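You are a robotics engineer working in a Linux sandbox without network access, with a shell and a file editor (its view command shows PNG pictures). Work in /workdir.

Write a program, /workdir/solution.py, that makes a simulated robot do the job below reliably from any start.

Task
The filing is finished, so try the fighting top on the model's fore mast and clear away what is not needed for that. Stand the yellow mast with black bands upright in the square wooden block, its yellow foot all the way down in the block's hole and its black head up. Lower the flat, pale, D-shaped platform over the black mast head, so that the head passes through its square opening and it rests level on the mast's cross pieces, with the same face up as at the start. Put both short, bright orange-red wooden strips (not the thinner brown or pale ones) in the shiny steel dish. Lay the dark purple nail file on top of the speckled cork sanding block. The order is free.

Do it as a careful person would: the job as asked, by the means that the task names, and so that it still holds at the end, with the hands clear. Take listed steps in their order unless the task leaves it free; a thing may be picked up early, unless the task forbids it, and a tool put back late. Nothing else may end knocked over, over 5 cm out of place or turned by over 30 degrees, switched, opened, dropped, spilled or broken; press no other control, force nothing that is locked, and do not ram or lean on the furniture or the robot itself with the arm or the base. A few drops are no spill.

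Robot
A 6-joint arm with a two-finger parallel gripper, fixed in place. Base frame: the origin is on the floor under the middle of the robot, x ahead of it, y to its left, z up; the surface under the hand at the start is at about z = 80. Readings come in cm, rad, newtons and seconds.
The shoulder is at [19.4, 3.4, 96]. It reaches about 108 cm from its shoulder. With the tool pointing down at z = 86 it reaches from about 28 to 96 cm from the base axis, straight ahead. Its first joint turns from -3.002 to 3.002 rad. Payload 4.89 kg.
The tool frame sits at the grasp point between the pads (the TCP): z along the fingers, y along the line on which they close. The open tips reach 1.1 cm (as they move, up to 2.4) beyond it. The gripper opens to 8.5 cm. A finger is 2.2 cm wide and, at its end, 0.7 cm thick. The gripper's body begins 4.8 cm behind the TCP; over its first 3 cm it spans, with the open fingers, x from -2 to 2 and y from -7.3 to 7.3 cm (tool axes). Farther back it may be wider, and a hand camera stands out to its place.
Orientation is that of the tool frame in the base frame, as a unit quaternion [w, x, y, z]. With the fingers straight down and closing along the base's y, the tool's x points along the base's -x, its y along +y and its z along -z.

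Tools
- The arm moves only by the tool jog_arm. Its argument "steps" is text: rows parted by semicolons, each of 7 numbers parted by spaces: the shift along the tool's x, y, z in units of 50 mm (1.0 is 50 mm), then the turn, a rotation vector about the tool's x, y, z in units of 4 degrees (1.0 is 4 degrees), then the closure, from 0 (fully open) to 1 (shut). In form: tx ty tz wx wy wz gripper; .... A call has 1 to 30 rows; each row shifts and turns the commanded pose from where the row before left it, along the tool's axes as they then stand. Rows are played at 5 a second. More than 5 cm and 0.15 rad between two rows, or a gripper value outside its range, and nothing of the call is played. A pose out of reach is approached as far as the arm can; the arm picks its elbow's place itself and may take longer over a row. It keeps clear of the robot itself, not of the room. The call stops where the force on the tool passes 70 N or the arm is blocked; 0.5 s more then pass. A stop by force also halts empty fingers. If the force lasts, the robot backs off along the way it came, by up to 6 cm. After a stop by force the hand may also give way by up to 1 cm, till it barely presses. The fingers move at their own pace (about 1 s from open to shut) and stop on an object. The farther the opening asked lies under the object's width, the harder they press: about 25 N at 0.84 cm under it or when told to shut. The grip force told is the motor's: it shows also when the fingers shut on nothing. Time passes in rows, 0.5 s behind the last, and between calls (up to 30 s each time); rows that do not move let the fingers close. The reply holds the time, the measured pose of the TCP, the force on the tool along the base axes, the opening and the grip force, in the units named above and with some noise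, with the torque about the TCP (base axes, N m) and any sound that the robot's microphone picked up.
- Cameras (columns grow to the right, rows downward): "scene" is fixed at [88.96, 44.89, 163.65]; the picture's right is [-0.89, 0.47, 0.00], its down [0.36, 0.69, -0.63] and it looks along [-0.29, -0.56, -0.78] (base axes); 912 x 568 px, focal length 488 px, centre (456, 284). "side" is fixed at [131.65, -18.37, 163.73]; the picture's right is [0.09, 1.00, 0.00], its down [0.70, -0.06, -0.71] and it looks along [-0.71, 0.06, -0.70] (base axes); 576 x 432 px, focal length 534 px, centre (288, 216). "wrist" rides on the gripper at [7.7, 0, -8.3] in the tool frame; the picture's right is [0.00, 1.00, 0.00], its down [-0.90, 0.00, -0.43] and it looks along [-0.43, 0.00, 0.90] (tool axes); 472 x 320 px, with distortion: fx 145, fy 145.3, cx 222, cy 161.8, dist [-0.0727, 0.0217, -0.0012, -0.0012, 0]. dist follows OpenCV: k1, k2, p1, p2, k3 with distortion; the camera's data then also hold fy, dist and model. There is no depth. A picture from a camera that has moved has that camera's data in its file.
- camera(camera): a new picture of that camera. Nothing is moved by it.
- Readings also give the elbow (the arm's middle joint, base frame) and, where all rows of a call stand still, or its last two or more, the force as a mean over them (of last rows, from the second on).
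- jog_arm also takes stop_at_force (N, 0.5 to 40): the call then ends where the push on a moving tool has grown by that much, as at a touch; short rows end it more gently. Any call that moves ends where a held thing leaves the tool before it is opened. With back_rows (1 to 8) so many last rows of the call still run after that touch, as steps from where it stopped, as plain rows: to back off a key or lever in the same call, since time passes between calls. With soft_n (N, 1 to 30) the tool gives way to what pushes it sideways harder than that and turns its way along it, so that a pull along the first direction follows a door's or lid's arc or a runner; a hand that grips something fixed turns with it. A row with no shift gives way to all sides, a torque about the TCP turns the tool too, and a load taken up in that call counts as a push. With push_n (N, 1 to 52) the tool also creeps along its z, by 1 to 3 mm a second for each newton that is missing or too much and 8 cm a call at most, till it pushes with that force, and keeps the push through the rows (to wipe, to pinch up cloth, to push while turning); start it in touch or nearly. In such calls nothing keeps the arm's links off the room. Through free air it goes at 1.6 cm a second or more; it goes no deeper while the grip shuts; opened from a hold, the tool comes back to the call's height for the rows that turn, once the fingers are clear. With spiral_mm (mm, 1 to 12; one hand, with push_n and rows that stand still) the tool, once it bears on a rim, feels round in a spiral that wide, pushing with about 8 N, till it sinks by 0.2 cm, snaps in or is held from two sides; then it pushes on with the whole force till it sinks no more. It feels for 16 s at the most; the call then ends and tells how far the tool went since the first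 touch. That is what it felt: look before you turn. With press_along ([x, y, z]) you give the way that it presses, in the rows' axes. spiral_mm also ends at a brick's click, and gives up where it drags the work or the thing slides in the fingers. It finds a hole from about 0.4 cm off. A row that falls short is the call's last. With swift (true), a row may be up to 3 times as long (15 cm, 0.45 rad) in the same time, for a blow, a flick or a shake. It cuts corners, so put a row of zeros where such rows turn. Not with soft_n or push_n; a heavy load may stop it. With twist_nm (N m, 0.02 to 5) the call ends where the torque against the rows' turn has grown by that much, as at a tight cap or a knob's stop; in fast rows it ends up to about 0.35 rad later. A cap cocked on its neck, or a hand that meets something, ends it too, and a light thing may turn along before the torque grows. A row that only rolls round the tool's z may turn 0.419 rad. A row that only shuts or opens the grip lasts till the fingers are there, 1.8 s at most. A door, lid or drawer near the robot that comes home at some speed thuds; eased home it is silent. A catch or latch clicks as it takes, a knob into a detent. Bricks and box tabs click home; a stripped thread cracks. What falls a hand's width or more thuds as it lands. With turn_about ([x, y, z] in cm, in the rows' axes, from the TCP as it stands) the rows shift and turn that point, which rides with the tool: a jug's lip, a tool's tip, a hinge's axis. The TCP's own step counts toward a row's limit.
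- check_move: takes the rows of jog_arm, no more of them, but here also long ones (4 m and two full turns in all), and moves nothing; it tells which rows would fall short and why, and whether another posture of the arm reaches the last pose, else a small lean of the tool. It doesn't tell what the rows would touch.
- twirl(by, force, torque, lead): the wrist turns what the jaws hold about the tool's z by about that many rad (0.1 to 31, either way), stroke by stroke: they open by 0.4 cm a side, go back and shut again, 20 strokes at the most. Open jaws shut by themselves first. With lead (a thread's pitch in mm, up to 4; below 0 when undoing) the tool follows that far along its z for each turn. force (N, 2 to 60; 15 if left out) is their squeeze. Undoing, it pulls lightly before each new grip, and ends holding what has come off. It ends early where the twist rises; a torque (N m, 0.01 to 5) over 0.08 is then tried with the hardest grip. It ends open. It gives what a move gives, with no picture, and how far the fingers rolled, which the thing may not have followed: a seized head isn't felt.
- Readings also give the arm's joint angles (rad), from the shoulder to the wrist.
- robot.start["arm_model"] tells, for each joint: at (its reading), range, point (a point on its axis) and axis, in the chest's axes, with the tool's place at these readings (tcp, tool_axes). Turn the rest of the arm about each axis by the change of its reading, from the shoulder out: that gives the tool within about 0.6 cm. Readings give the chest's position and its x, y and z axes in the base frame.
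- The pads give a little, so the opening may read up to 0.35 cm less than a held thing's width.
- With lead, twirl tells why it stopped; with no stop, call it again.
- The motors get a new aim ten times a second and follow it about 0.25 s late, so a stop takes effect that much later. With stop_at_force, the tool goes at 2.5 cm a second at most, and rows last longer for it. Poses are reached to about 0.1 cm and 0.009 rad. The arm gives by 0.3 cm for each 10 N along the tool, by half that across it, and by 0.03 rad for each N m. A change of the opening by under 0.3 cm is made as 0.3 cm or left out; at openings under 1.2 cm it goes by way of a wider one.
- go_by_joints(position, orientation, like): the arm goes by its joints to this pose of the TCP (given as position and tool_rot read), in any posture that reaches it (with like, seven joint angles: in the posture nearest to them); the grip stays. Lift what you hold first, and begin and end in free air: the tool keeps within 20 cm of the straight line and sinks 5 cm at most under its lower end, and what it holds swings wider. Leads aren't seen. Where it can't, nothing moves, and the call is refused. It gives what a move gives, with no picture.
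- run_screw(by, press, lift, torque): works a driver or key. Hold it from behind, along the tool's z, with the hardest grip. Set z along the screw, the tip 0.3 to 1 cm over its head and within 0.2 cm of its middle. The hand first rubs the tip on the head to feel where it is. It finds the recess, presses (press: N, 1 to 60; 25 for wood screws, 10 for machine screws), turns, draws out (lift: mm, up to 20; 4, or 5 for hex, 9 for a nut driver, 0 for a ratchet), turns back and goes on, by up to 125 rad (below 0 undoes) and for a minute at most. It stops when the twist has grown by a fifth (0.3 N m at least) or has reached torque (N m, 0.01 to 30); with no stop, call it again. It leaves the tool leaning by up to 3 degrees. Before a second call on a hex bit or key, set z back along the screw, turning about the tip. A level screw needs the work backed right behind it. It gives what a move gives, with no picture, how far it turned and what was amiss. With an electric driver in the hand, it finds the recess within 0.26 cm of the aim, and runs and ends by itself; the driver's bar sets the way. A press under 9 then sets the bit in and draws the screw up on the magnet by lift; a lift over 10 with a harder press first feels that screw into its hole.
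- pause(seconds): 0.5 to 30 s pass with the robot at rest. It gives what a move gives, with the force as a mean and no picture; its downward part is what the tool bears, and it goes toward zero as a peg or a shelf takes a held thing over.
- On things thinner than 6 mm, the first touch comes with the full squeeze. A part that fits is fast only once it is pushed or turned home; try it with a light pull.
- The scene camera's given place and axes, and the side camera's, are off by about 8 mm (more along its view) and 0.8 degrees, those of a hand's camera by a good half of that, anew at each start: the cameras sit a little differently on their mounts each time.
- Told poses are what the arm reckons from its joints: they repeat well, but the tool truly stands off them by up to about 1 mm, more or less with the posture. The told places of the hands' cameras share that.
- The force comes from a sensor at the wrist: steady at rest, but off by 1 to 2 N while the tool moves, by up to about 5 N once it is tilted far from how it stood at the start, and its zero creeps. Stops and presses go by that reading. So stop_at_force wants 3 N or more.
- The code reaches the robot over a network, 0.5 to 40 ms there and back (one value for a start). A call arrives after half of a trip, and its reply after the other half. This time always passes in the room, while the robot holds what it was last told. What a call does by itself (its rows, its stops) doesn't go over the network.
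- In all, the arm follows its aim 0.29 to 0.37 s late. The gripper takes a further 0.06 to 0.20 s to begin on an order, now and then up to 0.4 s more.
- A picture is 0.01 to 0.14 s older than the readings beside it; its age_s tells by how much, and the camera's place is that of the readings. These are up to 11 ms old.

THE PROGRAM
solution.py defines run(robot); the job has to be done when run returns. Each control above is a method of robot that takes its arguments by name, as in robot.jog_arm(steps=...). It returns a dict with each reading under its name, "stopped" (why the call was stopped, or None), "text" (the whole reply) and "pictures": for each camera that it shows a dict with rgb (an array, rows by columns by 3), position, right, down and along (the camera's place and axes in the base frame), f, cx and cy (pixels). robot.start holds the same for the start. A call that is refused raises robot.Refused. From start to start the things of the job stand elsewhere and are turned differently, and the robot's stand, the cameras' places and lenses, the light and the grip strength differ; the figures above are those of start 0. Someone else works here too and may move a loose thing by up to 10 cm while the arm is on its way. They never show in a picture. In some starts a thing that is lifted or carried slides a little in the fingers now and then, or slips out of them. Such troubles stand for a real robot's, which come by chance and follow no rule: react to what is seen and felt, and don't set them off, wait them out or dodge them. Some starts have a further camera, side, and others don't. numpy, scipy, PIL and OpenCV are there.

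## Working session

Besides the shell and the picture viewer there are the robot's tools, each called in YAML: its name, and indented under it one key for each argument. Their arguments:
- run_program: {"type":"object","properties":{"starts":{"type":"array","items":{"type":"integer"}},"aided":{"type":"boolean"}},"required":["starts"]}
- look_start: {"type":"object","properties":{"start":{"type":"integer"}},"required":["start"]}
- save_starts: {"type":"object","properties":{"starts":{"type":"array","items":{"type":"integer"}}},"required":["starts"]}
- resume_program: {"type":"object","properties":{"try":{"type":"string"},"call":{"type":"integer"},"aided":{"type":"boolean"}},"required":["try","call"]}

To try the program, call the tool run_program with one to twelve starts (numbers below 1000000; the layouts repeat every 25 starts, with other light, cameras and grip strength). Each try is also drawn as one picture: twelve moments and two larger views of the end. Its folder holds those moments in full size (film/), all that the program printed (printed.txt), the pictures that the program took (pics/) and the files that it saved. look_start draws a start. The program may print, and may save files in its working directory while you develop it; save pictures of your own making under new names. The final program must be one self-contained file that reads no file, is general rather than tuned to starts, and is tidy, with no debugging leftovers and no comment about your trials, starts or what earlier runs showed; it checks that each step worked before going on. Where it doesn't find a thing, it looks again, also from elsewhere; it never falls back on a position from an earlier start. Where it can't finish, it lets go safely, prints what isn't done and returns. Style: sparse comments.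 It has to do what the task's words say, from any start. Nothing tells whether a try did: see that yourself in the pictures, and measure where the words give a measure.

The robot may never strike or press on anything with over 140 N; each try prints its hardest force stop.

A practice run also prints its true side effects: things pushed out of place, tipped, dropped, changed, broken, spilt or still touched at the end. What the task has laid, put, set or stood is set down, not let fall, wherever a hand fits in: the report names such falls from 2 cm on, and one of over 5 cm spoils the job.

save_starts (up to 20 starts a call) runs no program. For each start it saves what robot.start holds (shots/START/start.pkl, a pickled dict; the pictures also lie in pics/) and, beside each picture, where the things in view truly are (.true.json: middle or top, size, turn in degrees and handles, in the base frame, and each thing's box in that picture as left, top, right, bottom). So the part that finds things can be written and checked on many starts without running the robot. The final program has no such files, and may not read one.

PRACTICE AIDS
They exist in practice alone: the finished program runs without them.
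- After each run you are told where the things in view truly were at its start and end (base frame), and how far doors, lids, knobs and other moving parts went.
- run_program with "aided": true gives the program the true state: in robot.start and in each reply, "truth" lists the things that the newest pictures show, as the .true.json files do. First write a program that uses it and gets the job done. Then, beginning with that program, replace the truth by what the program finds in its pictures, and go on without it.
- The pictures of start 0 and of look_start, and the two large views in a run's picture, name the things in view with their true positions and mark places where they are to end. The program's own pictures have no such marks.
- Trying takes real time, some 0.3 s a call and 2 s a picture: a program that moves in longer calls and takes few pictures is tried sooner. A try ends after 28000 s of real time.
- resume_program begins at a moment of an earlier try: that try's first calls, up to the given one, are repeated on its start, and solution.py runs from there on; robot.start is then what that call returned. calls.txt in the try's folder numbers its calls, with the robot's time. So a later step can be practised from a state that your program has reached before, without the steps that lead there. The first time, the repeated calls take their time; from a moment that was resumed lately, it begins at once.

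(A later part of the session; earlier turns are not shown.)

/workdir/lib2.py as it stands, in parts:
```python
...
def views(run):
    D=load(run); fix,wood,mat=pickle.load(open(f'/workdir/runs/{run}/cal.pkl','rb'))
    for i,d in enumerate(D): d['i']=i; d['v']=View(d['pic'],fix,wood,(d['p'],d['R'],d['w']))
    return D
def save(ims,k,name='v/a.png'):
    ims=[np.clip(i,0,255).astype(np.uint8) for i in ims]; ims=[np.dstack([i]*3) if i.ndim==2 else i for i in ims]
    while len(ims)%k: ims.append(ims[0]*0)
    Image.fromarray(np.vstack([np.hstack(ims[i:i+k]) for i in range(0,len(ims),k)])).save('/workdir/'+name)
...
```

```bash
cd /workdir && sed -n 1,330p src/e_job.py
```

```text
Grasp = namedtuple("Grasp", "along turn pitch width opening cost")


def grasps(*kinds):
    """Grasps across a lying thing, from either side and at several pitches, for kinds (along, turn, width, opening, cost)."""
    return [Grasp(along, turn + flip, pitch, width, opening, cost + 2 * abs(pitch))
            for along, turn, width, opening, cost in kinds for flip in (0, np.pi) for pitch in (0, -0.3, 0.35, 0.7)]


GRASPS = {
    "strip": grasps(*[(x, 0, STRIP[1], 1.7, 0.15 * abs(x)) for x in (0, 0.8, -0.8, 1.6, -1.6)], (0, np.pi / 2, STRIP[0], 6.4, 2.5)),
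    "file": grasps(*[(x, 0, FILE[1], 2.9, 0.06 * abs(x)) for x in np.arange(-6, 6.5, 1)]),
    "top": grasps((0, np.pi / 2, TOP[0], 6.8, 0), (1.0, 0, TOP[1], 8.15, 1.5)),
    "mast": grasps(*[(x, 0, 2 * MAST_RADIUS, 3.0, 0.06 * abs(x + 8)) for x in (-10, -8, -6, -4)]),
}
STANDING_GRASP = Grasp(0, 0, MAST_ANGLE - MAST_TILT, 2 * MAST_RADIUS, 3.4, 0)


def grasp_pose(name, thing, grasp):
    """The pose at which the open finger tips touch what the thing lies on."""
    R = facing(thing.yaw + grasp.turn, grasp.pitch)
    spot = thing.p + grasp.along * heading(thing.yaw) - SHAPES[name].rise * UP
    return spot - R @ (-PAD_HALF * np.sign(grasp.pitch), 0, tip_reach(grasp.opening)), R


def footprint(grasp):
    """Where the fingers come down and close, with a margin, in the thing's frame."""
    inner, outer = grasp.width / 2 + 0.4, grasp.opening / 2 + FINGER + 0.25
    pads = np.concatenate([patch(-PAD_HALF - 0.3, PAD_HALF + 0.3, s * inner, s * outer, 15, 7) for s in (1, -1)])
    return (pads + (PAD_HALF * np.sign(grasp.pitch), 0, 0)) @ rot(grasp.turn * UP).T + (grasp.along, 0, 0)


def mast_in(block):
    """Points on the mast as it will stand in the block."""
    foot = block.p - HOLE[1] * UP
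    return foot + np.concatenate([OUTLINES["upright"][1:], arc(3.8, 8) + MAST_TREES * UP])


class Job:
    def __init__(self, robot):
        self.arm = Arm(robot)
        self.scout = Scout(self.arm)
        self.failed = []
        self.source = None
        self.dish_view = None
        self.strips_laid, self.strip_fell = 0, False
        self.laid = self.standing = self.seat = None
        self.seated = False

    def choose_grasp(self, name, thing, view, options):
        """The grasp whose fingers come down most freely, and for which the arm has room."""
        costs = []
        for grasp in options:
            p, R = grasp_pose(name, thing, grasp)
            pads = thing.p - SHAPES[name].rise * UP + footprint(grasp) @ rot(thing.yaw * UP).T
            clutter = 1 - chart([view] + self.scout.views, "bare", pads, 0.9).mean()
            failures = sum(used == grasp and apart(spot, thing.p) < 3 for used, spot in self.failed)
            awkward = abs(wrap(thing.yaw + grasp.turn - bearing(self.arm.model.base - p)))
            costs.append(grasp.cost + 10 * clutter + failures + 0.05 * awkward)
        for k in np.argsort(costs):
            p, R = grasp_pose(name, thing, options[k])
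            if min(self.arm.room(p, R), self.arm.room(p + 6 * UP, R)) >= ROOM:
                return options[k]
        raise Blocked(f"the {NAMES[kind(name)]} is out of reach")

    def pick(self, name, thing, view, options=None):
        grasp = self.choose_grasp(name, thing, view, options or GRASPS[kind(name)])
        p, R = grasp_pose(name, thing, grasp)
        self.arm.open_to(grasp.opening)
        self.arm.travel(p + HOVER * UP, R)
        self.grip(name, thing, grasp)

    def grip(self, name, thing, grasp, lift=3.0, depth=1.0):
        """From just above a thing: feel as far as depth for what it lies on, close on it and lift it."""
        arm = self.arm
        thing = self.scout.confirm(name, thing)
        self.failed.append((grasp, thing.p))
        p, R = grasp_pose(name, thing, grasp)
        name = kind(name)
        arm.move(p + 1.5 * UP, R)
        touched = arm.lower(p[2] - depth, slow=depth + 0.6)
        if depth and not touched:
            raise Trouble(f"the {NAMES[name]} lies lower than it seemed")
        middle = thing.p + (arm.true_p[2] - p[2]) * UP
        if touched:
            arm.rise_to(arm.true_p[2] + tip_reach(grasp.width) - tip_reach(arm.width) + 0.05)
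        arm.shut()
        if not -0.35 < arm.width - grasp.width < 0.25:
            arm.open_to(grasp.opening)
            raise Trouble(f"the fingers missed the {NAMES[name]}")
        self.failed.pop()
        self.source = (name, arm.p, arm.R)
        arm.load = Load(name, R.T @ (middle - arm.true_p) * (1, 0, 1), R.T @ rot(thing.yaw * UP))
        arm.gripped = arm.width
        arm.move(arm.p + lift * UP)

    def hover(self, places, height=HOVER):
        """Carry the load over the first of the places (p, yaw) that the arm can serve, and return that."""
        load = self.arm.load
        places = [place for place in places if self.arm.posture(*load.pose(*place)) is not None]
        return places[self.arm.reach(load.pose(p + height * UP, yaw) for p, yaw in places)]

    def set_down(self, p, yaw, slack=1.2):
        """Lower the load until it rests at p, and let go."""
        arm = self.arm
        goal, R = arm.load.pose(p, yaw)
        arm.move(at_height(goal, arm.p[2]), R)
        start = arm.p
        if not arm.lower(goal[2] - slack, slow=slack + 0.6) or arm.true_p[2] > goal[2] + slack:
            arm.move(start)
            raise Trouble(f"the {NAMES[arm.load.name]} did not come to rest where it should")
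        arm.open_to(arm.width + 0.9)
        arm.move(at_height(arm.p, max(start[2], arm.p[2] + 3)))

    def park(self, size, yaws, handy):
        """Lay the load on a free spot where handy(thing) holds."""
        name = self.arm.load.name
        for yaw in yaws:
            for spot in self.scout.free_spots(size, yaw):
                middle = OUTLINES[name].mean(0) * (1, 1, 0)
                thing = self.scout.rest(name, Thing(spot - rot(yaw * UP) @ middle, yaw, 1))
                if handy(thing) and self.arm.room(*self.arm.load.pose(thing.p, yaw)) >= ROOM:
                    self.set_down(*self.hover([(thing.p, yaw)]))
                    self.scout.known[name] = thing
                    return
        self.put_back()
        raise Blocked(f"no free place for the {NAMES[name]}")

    def put_back(self):
        """Lay the load down where it came from."""
        if self.arm.load:
            _, p, R = self.source
            self.arm.travel(p + 4 * UP, R)
            self.arm.lower(p[2] - 1.0, slow=1.6)
            self.arm.open_to(self.arm.width + 0.9)
            self.arm.move(self.arm.p + 4 * UP)

    def inward(self, p, yaws):
        """The load's yaws, those first that turn the camera toward the robot."""
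        toward = bearing(self.arm.model.base - p)
        return sorted(yaws, key=lambda yaw: abs(wrap(bearing(self.arm.load.pose(p, yaw)[1][:, 0]) - toward)))

    def strips_cleared(self):
        dish, self.dish_view = self.scout.locate("dish")
        floor = at_height(dish.p, BENCH + DISH_FLOOR + 0.3)
        points = grid(floor, DISH[0], 0.1)
        red = chart([self.dish_view], "red", points)[np.linalg.norm(points - floor, axis=-1) < DISH[0] - 0.7]
        return red.sum() * 0.1 ** 2 > 1.28 * STRIP[0] * STRIP[1] or (self.strip_fell and self.strips_laid >= 2)

    def take_strip(self, dish):
        """A strip that fell may show a pale side; it is then known by lying where nothing lay before."""
        scout = self.scout

        def outside(strip):
            return apart(strip.p, dish.p) > DISH[0] - 0.7

        def new(strip):
            before = chart(scout.first_views, "streak", grid(strip.p, (2.2, 0.4), 0.2, strip.yaw))
            return outside(strip) and before.mean(1).max() < 0.3

        if "fallen strip" in scout.known:
            lead = scout.known.pop("fallen strip")
            if found := scout.inspect("fallen strip", lead, new):
                return self.pick("fallen strip", *found)
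        try:
            found = "strip", *scout.locate("strip", outside)
        except Missing:
            if not self.strip_fell:
                raise
            found = "fallen strip", *scout.locate("fallen strip", new)
        self.pick(*found)

    def clear_strip(self):
        scout = self.scout
        if self.arm.load:
            dish, view = scout.locate("dish")
        else:
            dish, view = scout.known["dish"], self.dish_view
            self.take_strip(dish)
        floor = at_height(dish.p, BENCH + DISH_FLOOR + SHAPES["strip"].rise)
        sides = (1.2, -1.2) if self.arm.width < 2 else (0,)
        places = [(floor + side * heading(yaw + np.pi / 2), yaw)
                  for yaw in self.inward(floor, np.radians(np.arange(0, 360, 10))) for side in sides]
        needed = patch(-STRIP[0] / 2, STRIP[0] / 2, -1.6, 1.6, 20, 17)
        places.sort(key=lambda place: int(chart([view], "red", place[0] + needed @ rot(place[1] * UP).T).sum() / 4))
        p, yaw = self.hover(places, DISH[1] - DISH_FLOOR + HOVER)
        self.set_down(p + scout.confirm("dish", dish).p - dish.p, yaw)
        self.strips_laid += 1
        for name in ("strip", "fallen strip"):
            scout.known.pop(name, None)

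    def file_laid(self):
        if not self.laid:
            return False
        found = SHAPES["laid file"].find(self.scout.look_at("laid file", self.laid), self.laid.p, 12, self.laid.p[2])
        self.laid = found[0] if found else None
        return bool(found)

    def lay_file(self):
        scout = self.scout
        if self.arm.load or "cork" not in scout.known:
            scout.locate("cork")
        if not self.arm.load:
            self.pick("file", *scout.locate("file"))
        cork, rise = scout.known["cork"], SHAPES["file"].rise * UP
        _, yaw = self.hover([(cork.p + rise, yaw) for yaw in self.inward(cork.p, (cork.yaw, cork.yaw + np.pi))])
        middle = (cork.p + scout.confirm("cork", cork).p) / 2 + rise
        self.set_down(middle, yaw)
        self.laid = scout.known["file"] = Thing(middle, yaw, 1)

    def clear_way_for_top(self, block):
        """Move the platform first if the standing mast would bar the arm from it."""
        def handy(top, room=2 * ROOM):
            poses = [grasp_pose("top", top, grasp) for grasp in GRASPS["top"] if grasp.cost == 0]
            return any(self.arm.room(*pose, obstacle=mast_in(block)) > room for pose in poses)

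        with suppress(Missing, Blocked):
            top, view = self.scout.locate("top")
            if not handy(top, ROOM):
                self.pick("top", top, view)
                self.park((10.5, 10.5), self.inward(top.p, self.scout.mat.yaw + np.pi / 2 * np.arange(4)), handy)

    def take_mast(self):
        """Grip the mast near its foot, slantwise, so that a turn of the hand stands it up."""
        arm, scout = self.arm, self.scout

        def handy(mast):
            p, R = grasp_pose("mast", mast, STANDING_GRASP)
            return min(arm.room(p, R), arm.room(p + 6 * UP, R)) >= ROOM

        mast, view = scout.locate("mast")
        if not handy(mast):
            scout.views = scout.sweep(BENCH_LOOKS) or scout.views
            self.pick("mast", mast, view)
            self.park((MAST_LENGTH + 3, 9), scout.mat.yaw + np.pi / 2 * np.array([0, 2, 1, 3]), handy)
            mast, view = scout.locate("mast")
        self.pick("mast", mast, view, [STANDING_GRASP])
        arm.load = Load("upright", arm.load.points[0], facing(0, -MAST_ANGLE).T)

    def come_to_block(self):
        """Hold the mast upright over the block. Returns the block, turned to the side that the camera is on."""
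        arm, scout = self.arm, self.scout
        block = scout.known["block"]

        def merit(yaw):
            room = min(arm.room(*arm.load.pose(block.p + shift, yaw)) for shift in (4 * UP, -HOLE[1] * UP, 7 * heading(yaw)))
            return min(room, 2 * ROOM) - abs(np.cos(yaw - bearing(arm.model.base - block.p)))

        for _ in range(4):
            yaws = sorted(block.yaw + np.pi / 2 * np.arange(4), key=merit, reverse=True)
            _, yaw = self.hover([(block.p - 2.2 * heading(yaw), yaw) for yaw in yaws], 4)
            view = scout.shoot()
            found = SHAPES["block"].find(view, block.p, 12, block.p[2])
            seen = square_block(view, found[0]) if found else square_block(*scout.locate("block")[::-1])
            block, last = seen._replace(yaw=yaw + wrap(seen.yaw - yaw, np.pi / 2)), block
            scout.known["block"] = block
            if found and apart(block.p, last.p) < 1.0 and abs(block.yaw - yaw) < 0.1:
                return block
        raise Trouble("the wooden block can't be made out")

    def sight_foot(self, block):
        """Touch the mast down behind the hole and see how its foot lies to the hole. Returns the block."""
        arm = self.arm
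        for _ in range(4):
            p, R = arm.load.pose(block.p - 2.2 * heading(block.yaw), block.yaw)
            arm.move(p + 1.5 * UP, R)
            if not arm.lower(p[2] - 1.5, slow=3.0):
                raise Trouble("the mast's foot did not meet the block")
            view = self.scout.shoot()
            fit = SHAPES["block"].refine(view, block)
            if fit.score < 0.5 or apart(fit.p, block.p) > 0.8:
                raise Trouble("the wooden block is not where it was")
            block = block._replace(p=square_block(view, fit).p)
            foot = foot_on_block(view, at_height(arm.true_p + arm.true_R @ arm.load.origin, block.p[2]), block.yaw, 0.6)
            origin = arm.true_R.T @ (foot - arm.true_p)
            lean = (origin - arm.load.origin) @ arm.load.axes[:, 0] / MAST_GRIP
            leans = abs(lean) > 0.025
            arm.load = Load("upright", origin, arm.load.axes @ rot([0, -lean * leans, 0]))
            if not leans:
                return block
            arm.move(arm.p + 1.5 * UP)
        raise Trouble("the mast does not stay straight in the fingers")

    def feel_for_hole(self, block, probes=10):
        """Dab the foot where the hole most likely is, learning from each miss. True once it goes in."""
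        arm = self.arm
        axes = rot(block.yaw * UP)
        offsets = grid(np.zeros(3), 0.4, 0.01)
        belief = np.exp(-0.5 * ((offsets / (0.08, 0.06, 1)) ** 2).sum(-1))
        slack = HOLE[0] / 2 - MAST_RADIUS
        lag = at_height(arm.p + arm.R @ arm.load.origin - arm.true_p - arm.true_R @ arm.load.origin, 0)
        for _ in range(probes):
            arm.move(arm.p + 0.3 * UP)
            aim = offsets.reshape(-1, 3)[gaussian_filter(belief, 3.5).argmax()]
            p, R = arm.load.pose(block.p + axes @ aim + lag, block.yaw)
            arm.move(at_height(p, arm.p[2]), R)
            if not arm.lower(p[2] - 0.45):
                return True
            foot = arm.true_p + arm.true_R @ arm.load.origin
            lag = (lag + at_height(arm.p + arm.R @ arm.load.origin - foot, 0)) / 2
            tried = np.all(np.abs(offsets - (foot - block.p) @ axes)[..., :2] < 0.9 * slack, -1)
            belief *= 1 - 0.92 * gaussian_filter(tried.astype(float), 1)
        arm.move(arm.p + 1.5 * UP)
        return False

    def seat_mast(self, block):
        """Push the mast down, let go and see by its bands that it is home."""
        arm = self.arm
        bottom = block.p - HOLE[1] * UP
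        goal = arm.load.pose(bottom, block.yaw)[0]
        arm.lower(goal[2] - 0.4, guard=6)
        if arm.true_p[2] > goal[2] + HOLE[1] - 1.0:
            raise Trouble("the mast sticks in the mouth of the hole")
        for _ in range(3):
            gripping = arm.p
            arm.open_to(STANDING_GRASP.opening)
            arm.obstacle = mast_in(block)
            arm.move(gripping + 7 * heading(block.yaw) + 2 * UP)
            view = self.scout.shoot()
            shift, _ = band_shift(view, bottom, UP, MAST_BANDS[:4])
            if abs(shift) < 0.35 and band_shift(view, bottom, UP, MAST_BANDS[:1])[1] > 0.1:
                self.standing = block
                return
            arm.move(gripping)
            arm.shut()
            arm.lower(arm.p[2] - 2.0, guard=12)
        arm.open_to(STANDING_GRASP.opening)
        arm.move(arm.p + 7 * heading(block.yaw) + 2 * UP)
```

```bash
cd /workdir && sed -n 331,800p src/e_job.py
```

```text
        raise Trouble("the mast is not all the way down")

    def stand_mast(self):
        arm, scout = self.arm, self.scout
        if not arm.load:
            if arm.obstacle is not None:
                scout.locate("mast")
                arm.obstacle = self.standing = self.seat = None
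            block = scout.known["block"] = square_block(*scout.locate("block")[::-1])
            self.clear_way_for_top(block)
            self.take_mast()
        block = self.sight_foot(self.come_to_block())
        if not self.feel_for_hole(block):
            raise Trouble("the mast's foot did not find the hole")
        self.seat_mast(block)

    def find_head(self, poses):
        """The standing mast's head, from the first of the poses that shows it."""
        above = at_height(self.standing.p, BENCH + SHAPES["head"].rise)
        for pose in poses:
            with suppress(Blocked):
                self.arm.travel(*pose)
                if found := SHAPES["head"].find(self.scout.shoot(), above, 3, above[2]):
                    return found[0]
        return None

    def over_mast(self, height, back):
        inward = bearing(self.arm.model.base - self.standing.p)
        return at_height(self.standing.p - back * heading(inward), BENCH + SHAPES["head"].rise + height), facing(inward)

    def mast_stands(self):
        if not self.standing:
            return False
        return bool(self.top_on_mast() or self.find_head(self.over_mast(7, back) for back in (6.5, 8.0, 5.0)))

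    def top_on_mast(self):
        """The platform, if it is seen to lie round the mast's head."""
        if not self.seat:
            return None
        shape = SHAPES["top"]
        self.arm.open_to(JAW)
        for back in (4, 0):
            self.arm.travel(*self.over_mast(7, back))
            view = self.scout.shoot()
            fits = [shape.refine(view, self.seat)] + shape.find(view, self.seat.p, 2, self.seat.p[2], 1)
            fit = max(fits, key=lambda fit: fit.score)
            if fit.score > 0.5 and apart(fit.p, self.seat.p) < 1.6:
                return fit
        return None

    def top_fitted(self):
        return self.seated and bool(self.top_on_mast())

    def fit_top(self):
        arm = self.arm
        if not self.standing:
            raise Missing("the mast does not stand")
        if not arm.load:
            if top := self.top_on_mast():
                return self.reseat_top(top)
            self.pick("top", *self.scout.locate("top"))
        trees = self.standing.p + (MAST_TREES - HOLE[1] + SHAPES["top"].rise) * UP
        over = trees + (MAST_LENGTH - MAST_TREES + 4) * UP
        square = self.inward(trees, self.standing.yaw + np.pi * np.arange(2))
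        yaw = next(yaw for yaw in square + [yaw + np.pi / 2 for yaw in square]
                   if all(arm.posture(*arm.load.pose(p, yaw)) is not None for p in (trees, over)))
        ahead = unit(at_height(arm.load.pose(over, yaw)[1][:, 0], 0))
        head = self.find_head(arm.load.pose(over - back * ahead, yaw) for back in (6.0, 8.0, 4.5))
        if not head:
            raise Trouble("the mast's head can't be made out")
        self.seat, self.seated = Thing(at_height(head.p, trees[2]), yaw, 1), False
        arm.move(*arm.load.pose(at_height(head.p, over[2] - 2), yaw))
        self.set_down(self.seat.p, yaw, 0.8)
        self.seated = True
        arm.move(arm.p + 3 * UP)

    def reseat_top(self, top):
        """Take the platform where it slipped onto the cross pieces, and set it down squarely."""
        arm = self.arm
        self.seated = True
        grasps = [grasp for grasp in GRASPS["top"] if grasp.cost == 0 and arm.posture(*grasp_pose("top", top, grasp)) is not None]
        if grasps:
            p, R = grasp_pose("top", top, grasps[0])
            arm.open_to(grasps[0].opening)
            arm.travel(p + 10 * UP, R)
            try:
                arm.move(p + HOVER * UP)
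                self.grip("top", top, grasps[0], lift=1.2, depth=0.0)
                self.set_down(self.seat.p, top.yaw - wrap(top.yaw - self.seat.yaw, np.pi / 2), 0.8)
            finally:
                if not arm.load:
                    arm.move(at_height(arm.p, p[2] + 10))

    def recover(self, trouble):
        """Rise clear; after a slip, note where to look first."""
        arm = self.arm
        if isinstance(trouble, Dropped):
            name = self.source[0]
            self.strip_fell |= name == "strip"
            self.scout.known["fallen strip" if name == "strip" else name] = Thing(trouble.place, 0.0, 0)
        if not isinstance(trouble, (Blocked, Missing)):
            with suppress(Trouble):
                arm.move(arm.within_reach(arm.p + 4 * UP, arm.R))

    def attempt(self, done, act):
        """Work at a step until it is seen to be done. Returns whether work was needed, and the trouble if it failed."""
        patience, worked, last = 12, False, None
        while patience > 0:
            try:
                if not self.arm.load:
                    self.arm.open_to(JAW)
                    if done():
                        return worked, None
                worked, patience = True, patience - 1
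                act()
            except Trouble as trouble:
                patience -= 5 if isinstance(trouble, Missing) else 0.5
                last = trouble
                self.recover(trouble)
        with suppress(Trouble):
            self.put_back()
        return worked, last or Trouble("it did not stay so")

    def run(self):
        """Do the steps, then go over them again until none needs work. Returns what is left undone."""
        steps = {"put both strips in the dish": (self.strips_cleared, self.clear_strip),
                 "lay the nail file on the sanding block": (self.file_laid, self.lay_file),
                 "stand the mast in its block": (self.mast_stands, self.stand_mast),
                 "fit the platform on the mast": (self.top_fitted, self.fit_top)}
        self.scout.get_bearings()
        for _ in range(3):
            results = {name: self.attempt(*step) for name, step in steps.items()}
            if not any(worked for worked, _ in results.values()):
                break
        return [f"{name} ({trouble})" for name, (_, trouble) in results.items() if trouble]


def run(robot):
    job = Job(robot)
    try:
        undone = job.run()
    except (Trouble, robot.Refused) as trouble:
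        undone = [f"the rest of the job ({trouble})"]
        with suppress(Trouble, robot.Refused):
            job.put_back()
    for step in undone:
        print("Not done:", step)
    if not undone:
        print("Done.")
```

```bash
cd /workdir && cat dev.py && cat ed.py && cat lib2.py && cat notable.py && cat seg.py && cat t14.py && ls && ls runs 2>/dev/null | head -80
```

```text
import pickle, time, functools, traceback
_LOG=open('dbg.txt','w'); _depth=[0]
def _say(*a): print(' '*_depth[0]+' '.join(str(x) for x in a),file=_LOG,flush=True)
np.set_printoptions(precision=2,suppress=True,linewidth=200)
_TN={'fore mast':'mast','mast block socket':'block','fighting top':'top','notched trestletree':'strip','nail file':'file','sanding block':'cork','parts dish':'dish','mast crosstrees':'head'}
class Rec:
    def __init__(s,robot):
        s.r=robot; s.start=robot.start; s.log=[]; s.last=robot.start; s.stack=[]; s.Refused=robot.Refused; s.T={}; s.n=0; s.job=None; s.note(robot.start.get('truth',[]))
    def note(s,tr):
        new={}
        for t in tr:
            if t['name'] in _TN: new.setdefault(_TN[t['name']],[]).append((np.array(t.get('centre',t.get('top')),float),t['yaw'],t.get('tilt')))
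        for n,ts in new.items():
            for t in ts:
                if n!='head' and n in s.T and min(np.linalg.norm(t[0]-o[0]) for o in s.T[n])>0.35:
                    a=s.job.arm; held=a.load and a.load.name.replace('upright','mast')==n and np.linalg.norm(t[0]-a.true_p)<14
                    if held:
                        c=a.load.points.mean(0); _say('~held',n,'err',a.true_R.T@(t[0]-a.true_p)-c,'tilt',t[2],'yaw',t[1])
                    else: _say('~MOVED',n,t[0],t[1],t[2])
            if len(ts)>=len(s.T.get(n,[])): s.T[n]=ts
            else: k=np.argmin([np.linalg.norm(ts[0][0]-q[0]) for q in s.T[n]]); s.T[n][k]=ts[0]
    def jog_arm(s,**k):
        o=s.r.jog_arm(**k); s.last=o; s.n+=1
        _say('.jog',s.n,k['steps'].count(';')+1,k.get('stop_at_force',''),'t',o['time_s'],o['position'],'F',o['contact_force'],'w',o['grip_width'],(o['stopped'] or '')[:70])
        snd=[l for l in o['text'].split('\n') if 'sound' in l or 'thud' in l or 'hear' in l]
        if snd: _say('~SOUND',snd)
        return o
    def camera(s,**k):
        o=s.r.camera(**k); s.n+=1; s.log.append(('/'.join(s.stack),k['camera'],o,{a:b for a,b in s.last.items() if a not in('pictures','truth')})); _say('.pic',len(s.log)-1); s.note(o.get('truth',[])); return o
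def _show(r,name,rec):
    name=name.split()[-1] if name else name
    if isinstance(r,Thing):
        s=f'{r.p} {np.degrees(r.yaw):.1f} s{r.score:.2f}'
        if name in rec.T:
            t=min(rec.T[name],key=lambda t:apart(t[0],r.p)); p=t[0]+(heading(np.radians(t[1]))*7.32 if name=='mast' else 0)
            s+=f' ERR {((r.p-p)@rot(r.yaw*UP))[:2]} {np.degrees(wrap(r.yaw-np.radians(t[1]),np.pi/2)):.1f}'
        return s
    if isinstance(r,Grasp): return 'Grasp'+str(np.array(r))
    if isinstance(r,list) and r and isinstance(r[0],Thing): return ' | '.join(f'{t.p[:2].round(0)} {t.score:.2f}' for t in r[:5])
    if isinstance(r,(tuple,list)): return '('+', '.join(_show(x,name,rec) for x in r[:4])+')'
    if isinstance(r,View): return ''
    if isinstance(r,(float,np.floating)): return f'{r:.3f}'
    return str(r)
def _wrap(owner,fn,rec,kind=None,quiet=False):
    f=owner[fn] if isinstance(owner,dict) else getattr(owner,fn)
    @functools.wraps(f)
    def g(*a,**k):
        name=kind or next((x for x in a if isinstance(x,str)),'')
        if not quiet: _say('>',fn,name if not kind else '',f'#{rec.n} t{rec.last["time_s"]:.0f}')
        rec.stack.append(fn+(' '+name if name and not kind else '')); _depth[0]+=1
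        try: r=f(*a,**k)
        except Exception as e:
            _depth[0]-=1; rec.stack.pop()
            if not getattr(e,'told',0): e.told=1; _say('!!',fn,type(e).__name__,e)
            raise
        _depth[0]-=1; rec.stack.pop()
        if r is not None or quiet: _say('=',fn,name if not kind else '',_show(r,name,rec))
        return r
    if isinstance(owner,dict): owner[fn]=g
    else: setattr(owner,fn,g)
_run=run
def run(robot):
    rec=Rec(robot); G=globals()
    for fn in 'pick grip reseat_top set_down park put_back clear_strip lay_file stand_mast fit_top take_mast seat_mast feel_for_hole'.split(): _wrap(Job,fn,rec)
    for fn in 'strips_cleared file_laid mast_stands top_fitted top_on_mast choose_grasp'.split(): _wrap(Job,fn,rec,quiet=True)
    for fn,k in (('come_to_block','block'),('sight_foot','block'),('find_head','head')): _wrap(Job,fn,rec,k,True)
    for fn in 'leads inspect confirm'.split(): _wrap(Scout,fn,rec,quiet=True)
    for fn in 'sweep'.split(): _wrap(Scout,fn,rec)
    for fn in 'calibrate find_mat foot_on_block band_shift'.split(): _wrap(G,fn,rec,quiet=True)
    init=Job.__init__
    def init2(s,r): init(s,r); rec.job=s
    Job.__init__=init2
    try: _run(rec)
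    except Exception: _say(traceback.format_exc()); raise
    finally:
        _say('END t',rec.last['time_s'],'calls',rec.n,'cpu',round(time.process_time()))
        pickle.dump(rec.log,open('log.pkl','wb')); pickle.dump((rec.job.scout.fix,rec.job.scout.wood,tuple(rec.job.scout.mat)),open('cal.pkl','wb'))
def sub(f,*pairs):
    p=f'/workdir/src/{f}.py'; s=open(p).read()
    for a,b in zip(pairs[::2],pairs[1::2]):
        assert s.count(a)==1,(f,s.count(a),a)
        s=s.replace(a,b)
    open(p,'w').write(s)
def func(f,name,new,indent='    '):
    import re
    p=f'/workdir/src/{f}.py'; s=open(p).read()
    m=re.search(r'^'+indent+r'def '+name+r'\(.*?(?=^\n'+(indent+'def |^\n\n\S' if indent else r'\n\S')+r'|\Z)',s,re.S|re.M); assert m,name
    s=s[:m.start()]+new+(s[m.end():] if new else s[m.end()+(1 if indent else 2):]); open(p,'w').write(s)
import pickle,glob,time,sys
exec(''.join(open(f).read() for f in sorted(glob.glob('/workdir/src/[a-z]_*.py'))))
from data import load
from PIL import Image
np.set_printoptions(precision=2,suppress=True,linewidth=200)
def views(run):
    D=load(run); fix,wood,mat=pickle.load(open(f'/workdir/runs/{run}/cal.pkl','rb'))
    for i,d in enumerate(D): d['i']=i; d['v']=View(d['pic'],fix,wood,(d['p'],d['R'],d['w']))
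    return D
def save(ims,k,name='v/a.png'):
    ims=[np.clip(i,0,255).astype(np.uint8) for i in ims]; ims=[np.dstack([i]*3) if i.ndim==2 else i for i in ims]
    while len(ims)%k: ims.append(ims[0]*0)
    Image.fromarray(np.vstack([np.hstack(ims[i:i+k]) for i in range(0,len(ims),k)])).save('/workdir/'+name)
def true(d,name):
    p,a,_=d['T'][name][0]
    if name=='mast': p=p+heading(a)*7.32
    return Thing(at_height(p,(80.3 if name in('strip','file','top') else 80)+SHAPES[name].rise),a,1)
def marks(name,v,t): return SHAPES[name].rate(v,np.array([[*t.p[:2],t.yaw]]),t.p[2]).ravel()
import sys,glob,re
import numpy as np
for pat in sys.argv[1:]:
  for f in sorted(glob.glob(f'/workdir/runs/{pat}*/dbg.txt'),key=lambda f:int(re.search(r'start(\d+)',f).group(1))):
    L=[l.strip() for l in open(f)]; out=[]; n=0; low={}; fmax=0; probes=0; inp=False; park=0; step=''
    for l in L:
        if l.startswith('.jog'):
            n=l.split()[1]; m=re.search(r'F \[(.*?)\]',l); F=np.linalg.norm(eval('['+m.group(1)+']')); fmax=max(fmax,F)
            if inp and ' 3.0 t' in l: probes+=1
            if F>9: out.append(f'#{n} F{F:.0f} {step}')
        if l.startswith('> '): step=' '.join(l.split()[1:3])
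        if l.startswith('> feel'): inp=True
        if l.startswith('= feel'): inp=False
        if l.startswith('> park'): park+=1
        if l.startswith('!!') or l.startswith('~SOUND') or l.startswith('Traceback') or (l.startswith('= inspect') and 'None' in l): out.append(f'#{n} [{step}] '+l[:110])
        m=re.match(r'~held (\w+) err \[(.*?)\] tilt (\d+)',l)
        if m:
            e=np.array(m.group(2).split(),float)
            if np.linalg.norm(e)>(0.7 if m.group(1)=='mast' else 0.45) or 2<int(m.group(3))<83: out.append(f'#{n} '+l)
        m=re.match(r'= (inspect|confirm|come_to_block|sight_foot|find_head) (\w*).* s(\d\.\d\d)',l)
        if m: k=m.group(1)[:4]+m.group(2); low[k]=min(low.get(k,1),float(m.group(3)))
        if l.startswith('= calibrate'): cal=l.split()[-1]
    print(f.split('/')[-2],L[-1],'cal',cal[:-1],'probes',probes,'park',park,'Fmax %.0f'%fmax,'low',{k:v for k,v in low.items() if v<0.75})
    for o in out[:14]: print('    ',o)
import sys,re
run,a,b=sys.argv[1],int(sys.argv[2]),int(sys.argv[3]); n=0
for l in open(f'/workdir/runs/{run}/dbg.txt'):
    l=l.strip()
    if l.startswith('.jog'): n=int(l.split()[1])
    if a<=n<=b: print(l[:170].replace('stopped as was asked','ASK'))
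import re,glob,sys
import numpy as np
tr=lambda w:np.interp(w,[0.0, 1.3, 2.6, 4.3, 6.0, 7.3, 8.5], [2.40, 2.41, 2.38, 2.21, 1.87, 1.52, 1.09])
for f in sorted(sum([glob.glob(f'runs/{p}*/dbg.txt')+glob.glob(f'runs/{p}*/printed.txt') for p in sys.argv[1:]],[])):
    J=[]
    for l in open(f):
        m=re.search(r'jog .*?t [\d.]+ (\[.*?\]) F (\[.*?\]) w ([\d.]+)(.*)',l)
        if m: J.append((eval(m.group(1)),eval(m.group(2)),float(m.group(3)),m.group(4)))
    out=[]
    for a,b,c in zip(J,J[1:],J[2:]):
        if 'as much' in a[3] and c[2]<b[2]-0.5 and abs(b[2]-a[2])<0.1 and a[0][2]<83.3 and not 3.2<a[2]<3.6:
            out.append(f"{a[2]:.1f}:{a[0][2]-tr(a[2])-80:.2f} F{a[1][2]:.1f} +{b[0][2]-a[0][2]:.2f} +{c[0][2]-b[0][2]:.2f} w{c[2]:.1f}")
    if out: print(f.split('/')[1],' | '.join(out))
__pycache__
aided.py
build.sh
crops.py
data.py
dev.py
e1.py
e2.py
e3.py
e4.py
e5.py
e6.py
ed.py
exlib.py
exp1.py
fix.pkl
fix0.npy
kin0.py
lib.py
lib2.py
mont.py
notable.py
pics
runs
seg.py
shots
showlog.py
solution.py
src
start0
summ.py
t1.py
t10.py
t11.py
t12.py
t13.py
t14.py
t15.py
t16.py
t17.py
t18.py
t19.py
t2.py
t20.py
t21.py
t22.py
t23.py
t24.py
t25.py
t3.py
t4.py
t5.py
t6.py
t7.py
t8.py
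t9.py
v
vis0.py
002_start0
003_start0
004_start0
005_start0
006_start1
006_start7
007_start2
007_start3
007_start4
007_start5
007_start6
008_start2
008_start3
008_start4
008_start5
008_start6
009_start0
010_start1
010_start2
010_start3
010_start4
010_start5
010_start6
011_start2
011_start3
011_start4
011_start5
011_start6
011_start7
011_start8
011_start9
012_start4
012_start5
012_start6
```

```bash
cd /workdir && cat exp1.py && head -30 runs/012_start4/printed.txt; python3 -W ignore t14.py 008 010 | cut -c1-400
```

```text
def run(robot):
    arm=Arm(robot); out=open('dbg.txt','w')
    def truth(name):
        return [t for t in robot.camera(camera='wrist')['truth'] if t['name']==name]
    rng=np.random.default_rng(1)
    res={}
    VAR=[('c0 shut',0.0,0),('p.1 shut',-0.12,0),('p.25 shut',-0.25,0),('c0 soft',0.0,0.33),('p.1 soft',-0.12,0.33),('p.25 soft',-0.25,0.33)]
    strips=[t for t in robot.start['truth'] if t['name']=='notched trestletree']
    for t0 in strips:
      p=np.array(t0['centre']); yaw=np.radians(t0['yaw'])
      for rep in range(3):
        for name,dz,target in VAR:
            try:
                yaw+=np.pi*(abs(wrap(yaw-bearing(arm.model.base-p)))>np.pi/2)
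                if abs(arm.width-1.7)>0.2: arm.open_to(1.7)
                if apart(arm.p,p)>3: arm.travel(at_height(p,86),facing(yaw))
                t=min(truth('notched trestletree'),key=lambda t:apart(t['centre'],p)); p=np.array(t['centre']); yaw+=wrap(np.radians(t['yaw'])-yaw,np.pi)
                off=rng.uniform(-0.15,0.15)
                arm.move(at_height(p+off*heading(yaw+np.pi/2),83.6),facing(yaw+rng.uniform(-0.02,0.02)))
                arm.move(at_height(arm.p,82.2),step=0.1,guard=3)
                z0=arm.true_p[2]
                if dz: arm.move(arm.p+dz*UP)
                z1,f1=arm.true_p[2],arm.force[2]
                arm.closure=1-target/JAW; arm.play([(arm.p,arm.R)]*2)
                z2,w,f2=arm.true_p[2],arm.width,arm.force[2]
                ok=0.4<w<0.6
                print(name,t['tilt'],f'off{off:.2f} z{z0-82.4:.2f} {z1-z0:+.2f} F{f1:.1f} {z2-z1:+.2f} F{f2:.1f} w{w:.2f}',file=out,flush=True)
                res.setdefault(name,[]).append('+' if ok and z2-z1<0.06 else 'o' if ok else '-')
                arm.open_to(1.7); arm.move(at_height(arm.p,85))
            except Trouble as e:
                print(name,'TROUBLE',str(e)[:90],file=out,flush=True); res.setdefault(name,[]).append('!')
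                with suppress(Trouble): arm.open_to(1.7); arm.move(at_height(arm.p,86))
    print(' | '.join(k+' '+''.join(v) for k,v in res.items()))
c0 shut ++++++ | p.1 shut ++++++ | p.25 shut ++++++ | c0 soft ++++++ | p.1 soft ++++++ | p.25 soft ++++++
008_start2 1.7:0.33 F1.0 +0.00 +0.00 w0.5 | 1.7:0.37 F0.6 +0.00 +0.00 w0.5 | 2.8:0.34 F0.4 +0.10 +0.00 w1.9 | 6.8:0.39 F0.3 +0.30 +0.02 w5.6 | 6.8:0.34 F0.8 +0.31 +0.02 w5.6 | 6.8:0.98 F-0.2 +0.22 +0.17 w0.0
008_start3 1.8:0.44 F1.1 +0.00 +-0.01 w0.5 | 1.6:0.47 F0.4 +0.00 +0.00 w0.5 | 2.8:0.75 F1.2 +0.01 +0.03 w0.0 | 2.9:0.75 F0.9 +0.01 +0.05 w0.0 | 2.8:0.76 F1.4 +0.07 +0.00 w0.0 | 2.8:0.73 F1.4 +0.01 +0.03 w0.0 | 6.8:0.69 F2.0 +0.33 +0.16 w0.0 | 6.8:0.75 F2.5 +0.26 +0.16 w0.0 | 6.8:0.73 F2.4 +0.33 +0.09 w0.0 | 6.8:0.76 F1.9 +0.28 +0.12 w0.0
008_start4 1.7:0.30 F0.6 +0.00 +0.00 w0.0 | 1.7:0.31 F0.3 +0.00 +0.01 w0.5 | 1.7:0.31 F0.3 +0.00 +0.01 w0.5 | 2.8:0.60 F0.6 +0.07 +-0.01 w0.0 | 2.9:0.58 F0.7 +0.13 +0.00 w0.0 | 2.8:0.59 F0.5 +0.01 +0.06 w0.0 | 2.9:0.60 F0.5 +0.01 +0.04 w0.0 | 6.8:0.55 F0.8 +0.32 +0.15 w0.0 | 6.8:0.61 F0.3 +0.30 +0.11 w0.0 | 6.8:0.61 F0.5 +0.31 +0.09 w0.0 | 6.8:0.58 F0.5 +0.33 +0.10 w0.0
008_start5 1.8:0.29 F0.3 +0.00 +0.00 w0.5 | 1.7:0.25 F0.9 +0.00 +0.01 w0.5 | 2.9:0.57 F1.3 +0.10 +0.00 w0.0 | 2.8:0.56 F1.4 +0.06 +0.00 w0.0 | 2.8:0.54 F1.5 +0.11 +0.00 w0.0 | 2.8:0.54 F1.4 +0.11 +0.00 w0.0 | 6.8:0.51 F1.2 +0.29 +0.17 w0.0 | 6.8:0.54 F1.6 +0.32 +0.14 w0.0 | 6.8:0.57 F1.2 +0.33 +0.06 w0.0 | 6.8:0.59 F0.9 +0.31 +0.09 w0.0 | 6.8:0.57 F1.0 +0.32 +0.08 w0.0 | 6.8:0.60 F0.9 +0.29 +0.09 
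008_start6 1.6:0.32 F0.6 +0.00 +0.00 w0.5 | 1.7:0.33 F1.0 +0.00 +0.00 w0.5 | 2.8:0.31 F1.1 +0.10 +0.01 w1.9 | 2.8:0.34 F1.0 +0.08 +0.00 w1.9
010_start1 1.6:0.31 F0.8 +0.00 +0.00 w0.5 | 1.7:0.33 F0.8 +0.00 +0.00 w0.5 | 3.0:0.28 F0.9 +0.12 +0.01 w1.9 | 8.3:0.30 F3.1 +0.22 +0.13 w7.4
010_start2 1.7:0.35 F0.8 +0.00 +-0.01 w0.5 | 1.7:0.34 F1.0 +0.00 +0.01 w0.5 | 2.9:0.33 F0.5 +0.11 +0.01 w1.9 | 8.3:0.33 F2.0 +0.22 +0.13 w7.4 | 6.8:0.04 F0.3 +0.29 +0.02 w5.6
010_start3 6.5:0.46 F0.5 +0.26 +0.66 w0.0
010_start4 1.7:0.30 F0.7 +0.00 +0.30 w0.0 | 1.7:0.31 F-0.2 +0.00 +0.10 w0.5 | 1.7:0.31 F0.4 +0.00 +0.25 w0.0 | 1.7:0.32 F0.3 +0.00 +-0.01 w0.5 | 2.9:0.28 F-0.1 +0.11 +0.01 w1.9 | 8.5:0.30 F-0.2 +0.43 +1.15 w0.0 | 8.3:0.27 F2.3 +0.27 +0.08 w7.4
010_start5 1.8:0.26 F0.9 +0.00 +0.29 w0.0 | 1.7:0.27 F0.4 +0.00 +0.27 w0.0 | 1.8:0.26 F0.6 +0.00 +0.27 w0.0 | 1.7:0.25 F1.1 +0.00 +0.30 w0.0 | 1.7:0.28 F0.9 +0.00 +0.28 w0.0 | 1.7:0.26 F0.6 +0.00 +0.29 w0.0 | 1.7:0.27 F0.4 +0.00 +0.11 w0.5 | 1.6:0.27 F0.5 +0.00 +0.27 w0.0 | 2.9:0.23 F0.6 +0.09 +0.01 w1.9 | 8.4:0.26 F2.0 +0.29 +0.05 w7.4 | 6.8:-0.03 F0.7 +0.34 +0.02 w5.7 | 1.6:0.27 F0.8 +0.00 +0.00
010_start6 1.6:0.33 F0.4 +0.00 +0.02 w0.5 | 1.7:0.33 F0.8 +0.00 +0.02 w0.5 | 1.7:0.34 F1.0 +0.00 +0.00 w0.5 | 2.9:0.30 F0.6 +0.11 +0.00 w1.9 | 8.5:0.31 F0.9 +0.39 +0.94 w4.6 | 6.8:0.34 F1.0 +0.32 +0.02 w5.7
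```

```bash
cd /workdir && grep -n "sight_foot\|foot_on_block\|~held mast\|take_mast\|come_to_block\|feel_for_hole\|!!" runs/011_start9/dbg.txt | cut -c1-170 | head -70; cat data.py
```

```text
47:  !! grip Trouble the fingers missed the orange strip
71:  !! grip Trouble the fingers missed the orange strip
96:  !! grip Trouble the fingers missed the orange strip
121:!! clear_strip Dropped it slipped out of the fingers
146:  !! grip Trouble the fingers missed the orange strip
171:!! clear_strip Dropped it slipped out of the fingers
259:  !! grip Trouble the fingers missed the orange strip
289: !! set_down Dropped it slipped out of the fingers
343: > take_mast  #211 t380
364:  ~held mast err [-0.47 -0.07  0.11] tilt 3 yaw -131.0
365: = come_to_block  [ 42.26 -21.29  84.2 ] 225.0 s0.97 ERR [ 0.17 -0.03] -0.0
369:  ~held mast err [-0.53 -0.04  0.2 ] tilt 3 yaw -131.0
370:  = foot_on_block  [ 43.37 -19.96  84.2 ]
375:  = foot_on_block  [ 43.73 -19.64  84.2 ]
376: = sight_foot  [ 42.26 -21.33  84.2 ] 225.0 s0.97 ERR [ 0.19 -0.01] -0.0
377: > feel_for_hole  #232 t420
409: = feel_for_hole  False
410:!! stand_mast Trouble the mast's foot did not find the hole
415:  ~held mast err [-0.16 -0.04  0.16] tilt 0 yaw -130.0
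416: = come_to_block  [ 42.28 -21.28  84.2 ] 225.0 s0.97 ERR [ 0.14 -0.03] 0.0
420:  ~held mast err [-0.21 -0.03  0.16] tilt 0 yaw -130.0
421:  = foot_on_block  [ 43.79 -19.59  84.2 ]
422: = sight_foot  [ 42.28 -21.32  84.2 ] 225.0 s0.97 ERR [ 0.17 -0.  ] 0.0
423: > feel_for_hole  #269 t469
455: = feel_for_hole  False
456:!! stand_mast Trouble the mast's foot did not find the hole
461:  ~held mast err [-0.14 -0.04  0.18] tilt 1 yaw -130.0
462: = come_to_block  [ 42.3  -21.29  84.2 ] 225.1 s0.97 ERR [ 0.14 -0.01] 0.1
466:  ~held mast err [-0.22 -0.03  0.16] tilt 0 yaw -130.0
467:  = foot_on_block  [ 43.77 -19.59  84.2 ]
468: = sight_foot  [ 42.29 -21.29  84.2 ] 225.1 s0.97 ERR [ 0.14 -0.01] 0.1
469: > feel_for_hole  #306 t519
501: = feel_for_hole  False
502:!! stand_mast Trouble the mast's foot did not find the hole
507:  ~held mast err [-0.21 -0.11  0.17] tilt 1 yaw -130.0
508: = come_to_block  [ 42.3  -21.29  84.2 ] 225.0 s0.97 ERR [ 0.14 -0.01] -0.0
512:  ~held mast err [-0.23 -0.02  0.18] tilt 1 yaw -130.0
513:  = foot_on_block  [ 43.82 -19.6   84.2 ]
514: = sight_foot  [ 42.29 -21.29  84.2 ] 225.0 s0.97 ERR [ 0.14 -0.02] -0.0
515: > feel_for_hole  #343 t568
547: = feel_for_hole  False
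548:!! stand_mast Trouble the mast's foot did not find the hole
553:  ~held mast err [-0.22 -0.02  0.2 ] tilt 1 yaw -130.0
554: = come_to_block  [ 42.28 -21.28  84.2 ] 225.1 s0.97 ERR [ 0.15 -0.03] 0.1
558:  ~held mast err [-0.17 -0.01  0.12] tilt 1 yaw -130.0
559:  = foot_on_block  [ 43.8  -19.55  84.2 ]
560: = sight_foot  [ 42.28 -21.28  84.2 ] 225.1 s0.97 ERR [ 0.14 -0.03] 0.1
561: > feel_for_hole  #380 t618
593: = feel_for_hole  False
594:!! stand_mast Trouble the mast's foot did not find the hole
599:  ~held mast err [-0.18 -0.09  0.25] tilt 1 yaw -129.0
600: = come_to_block  [ 42.3  -21.31  84.2 ] 225.0 s0.97 ERR [0.15 0.  ] 0.0
604:  ~held mast err [-0.02 -0.05  0.45] tilt 1 yaw -127.0
605:  = foot_on_block  [ 43.76 -19.77  84.2 ]
606: = sight_foot  [ 42.27 -21.32  84.2 ] 225.0 s0.97 ERR [ 0.17 -0.01] 0.0
607: > feel_for_hole  #417 t667
639: = feel_for_hole  False
640:!! stand_mast Trouble the mast's foot did not find the hole
645:  ~held mast err [-0.28 -0.04  0.3 ] tilt 1 yaw -127.0
646: = come_to_block  [ 42.29 -21.3   84.2 ] 225.0 s0.97 ERR [ 0.15 -0.01] 0.0
650:  ~held mast err [-0.29 -0.08  0.29] tilt 1 yaw -127.0
651:  = foot_on_block  [ 43.72 -19.59  84.2 ]
652: = sight_foot  [ 42.28 -21.31  84.2 ] 225.0 s0.97 ERR [ 0.16 -0.01] 0.0
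653: > feel_for_hole  #454 t716
688: = feel_for_hole  False
689:!! stand_mast Trouble the mast's foot did not find the hole
694:  ~held mast err [-0.15  0.    0.53] tilt 1 yaw -126.0
695: = come_to_block  [ 42.28 -21.31  84.2 ] 225.0 s0.97 ERR [ 0.16 -0.  ] -0.0
699:  ~held mast err [-0.17  0.    0.55] tilt 1 yaw -126.0
700:  = foot_on_block  [ 43.8  -19.59  84.2 ]
import pickle,numpy as np,glob,os
from scipy.spatial.transform import Rotation
NAMES={'fore mast':'mast','mast block socket':'block','fighting top':'top','notched trestletree':'strip','nail file':'file','sanding block':'cork','parts dish':'dish','mast crosstrees':'cross'}
def load(run):
    L=pickle.load(open(f'runs/{run}/log.pkl','rb')); out=[]; T={}
    for tag,cam,o,last in L:
        new={}
        for t in o.get('truth',[]):
            if t['name'] in NAMES: new.setdefault(NAMES[t['name']],[]).append((np.array(t.get('centre',t.get('top')),float),np.radians(t['yaw']),t.get('tilt')))
        for n,ts in new.items():
            if len(ts)>=len(T.get(n,[])): T[n]=ts
            else:
                k=np.argmin([np.linalg.norm(ts[0][0]-q[0]) for q in T[n]]); T[n]=list(T[n]); T[n][k]=ts[0]
        out.append(dict(tag=tag,cam=cam,pic=o['pictures'][cam],T=dict(T),seen=new,truth=o.get('truth'),last=last,p=np.array(last['position']),R=Rotation.from_quat(np.roll(last['tool_rot'],-1)).as_matrix(),w=last['grip_width']))
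    for k in range(len(out)-2,-1,-1):
        for n,ts in out[k+1]['T'].items():
            if len(ts)>len(out[k]['T'].get(n,[])): out[k]['T'][n]=ts
    return out
RUNS=['006_start1','006_start7']+[f'008_start{s}' for s in range(2,7)]
```

```bash
cd /workdir && cat > t26.py <<'E'
from lib2 import *
ims=[]
for run in ['011_start9','011_start2','011_start7','011_start6']:
    D=views(run)
    ds=[d for d in D if 'stand_mast' in d['tag'] and 'take_mast' not in d['tag'] and d['w']<1.5 and d['p'][2]<95]
    print(run,[(d['i'],d['tag'][-12:],d['T']['mast'][0][2],round(np.degrees(d['T']['mast'][0][1]))) for d in ds[:4]])
    d=ds[1]
    ims.append(cv2.resize(d['v'].rgb[40:320,110:340],None,fx=2,fy=2,interpolation=cv2.INTER_CUBIC))
save(ims,4)
E
python3 -W ignore t26.py
```

```text
011_start9 [(57, 't/sight_foot', 3, -131), (58, 't/sight_foot', 0, -131), (60, 't/sight_foot', 0, -130), (62, 't/sight_foot', 0, -130)]
011_start2 [(47, 't/sight_foot', 10, -134), (49, 't/sight_foot', 10, -134), (51, 't/sight_foot', 10, -134), (53, 't/sight_foot', 11, -134)]
011_start7 [(47, 't/sight_foot', 1, -135)]Traceback (most recent call last):
  File "/workdir/t26.py", line 7, in <module>
    d=ds[1]
      ~~^^^
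IndexError: list index out of range
```

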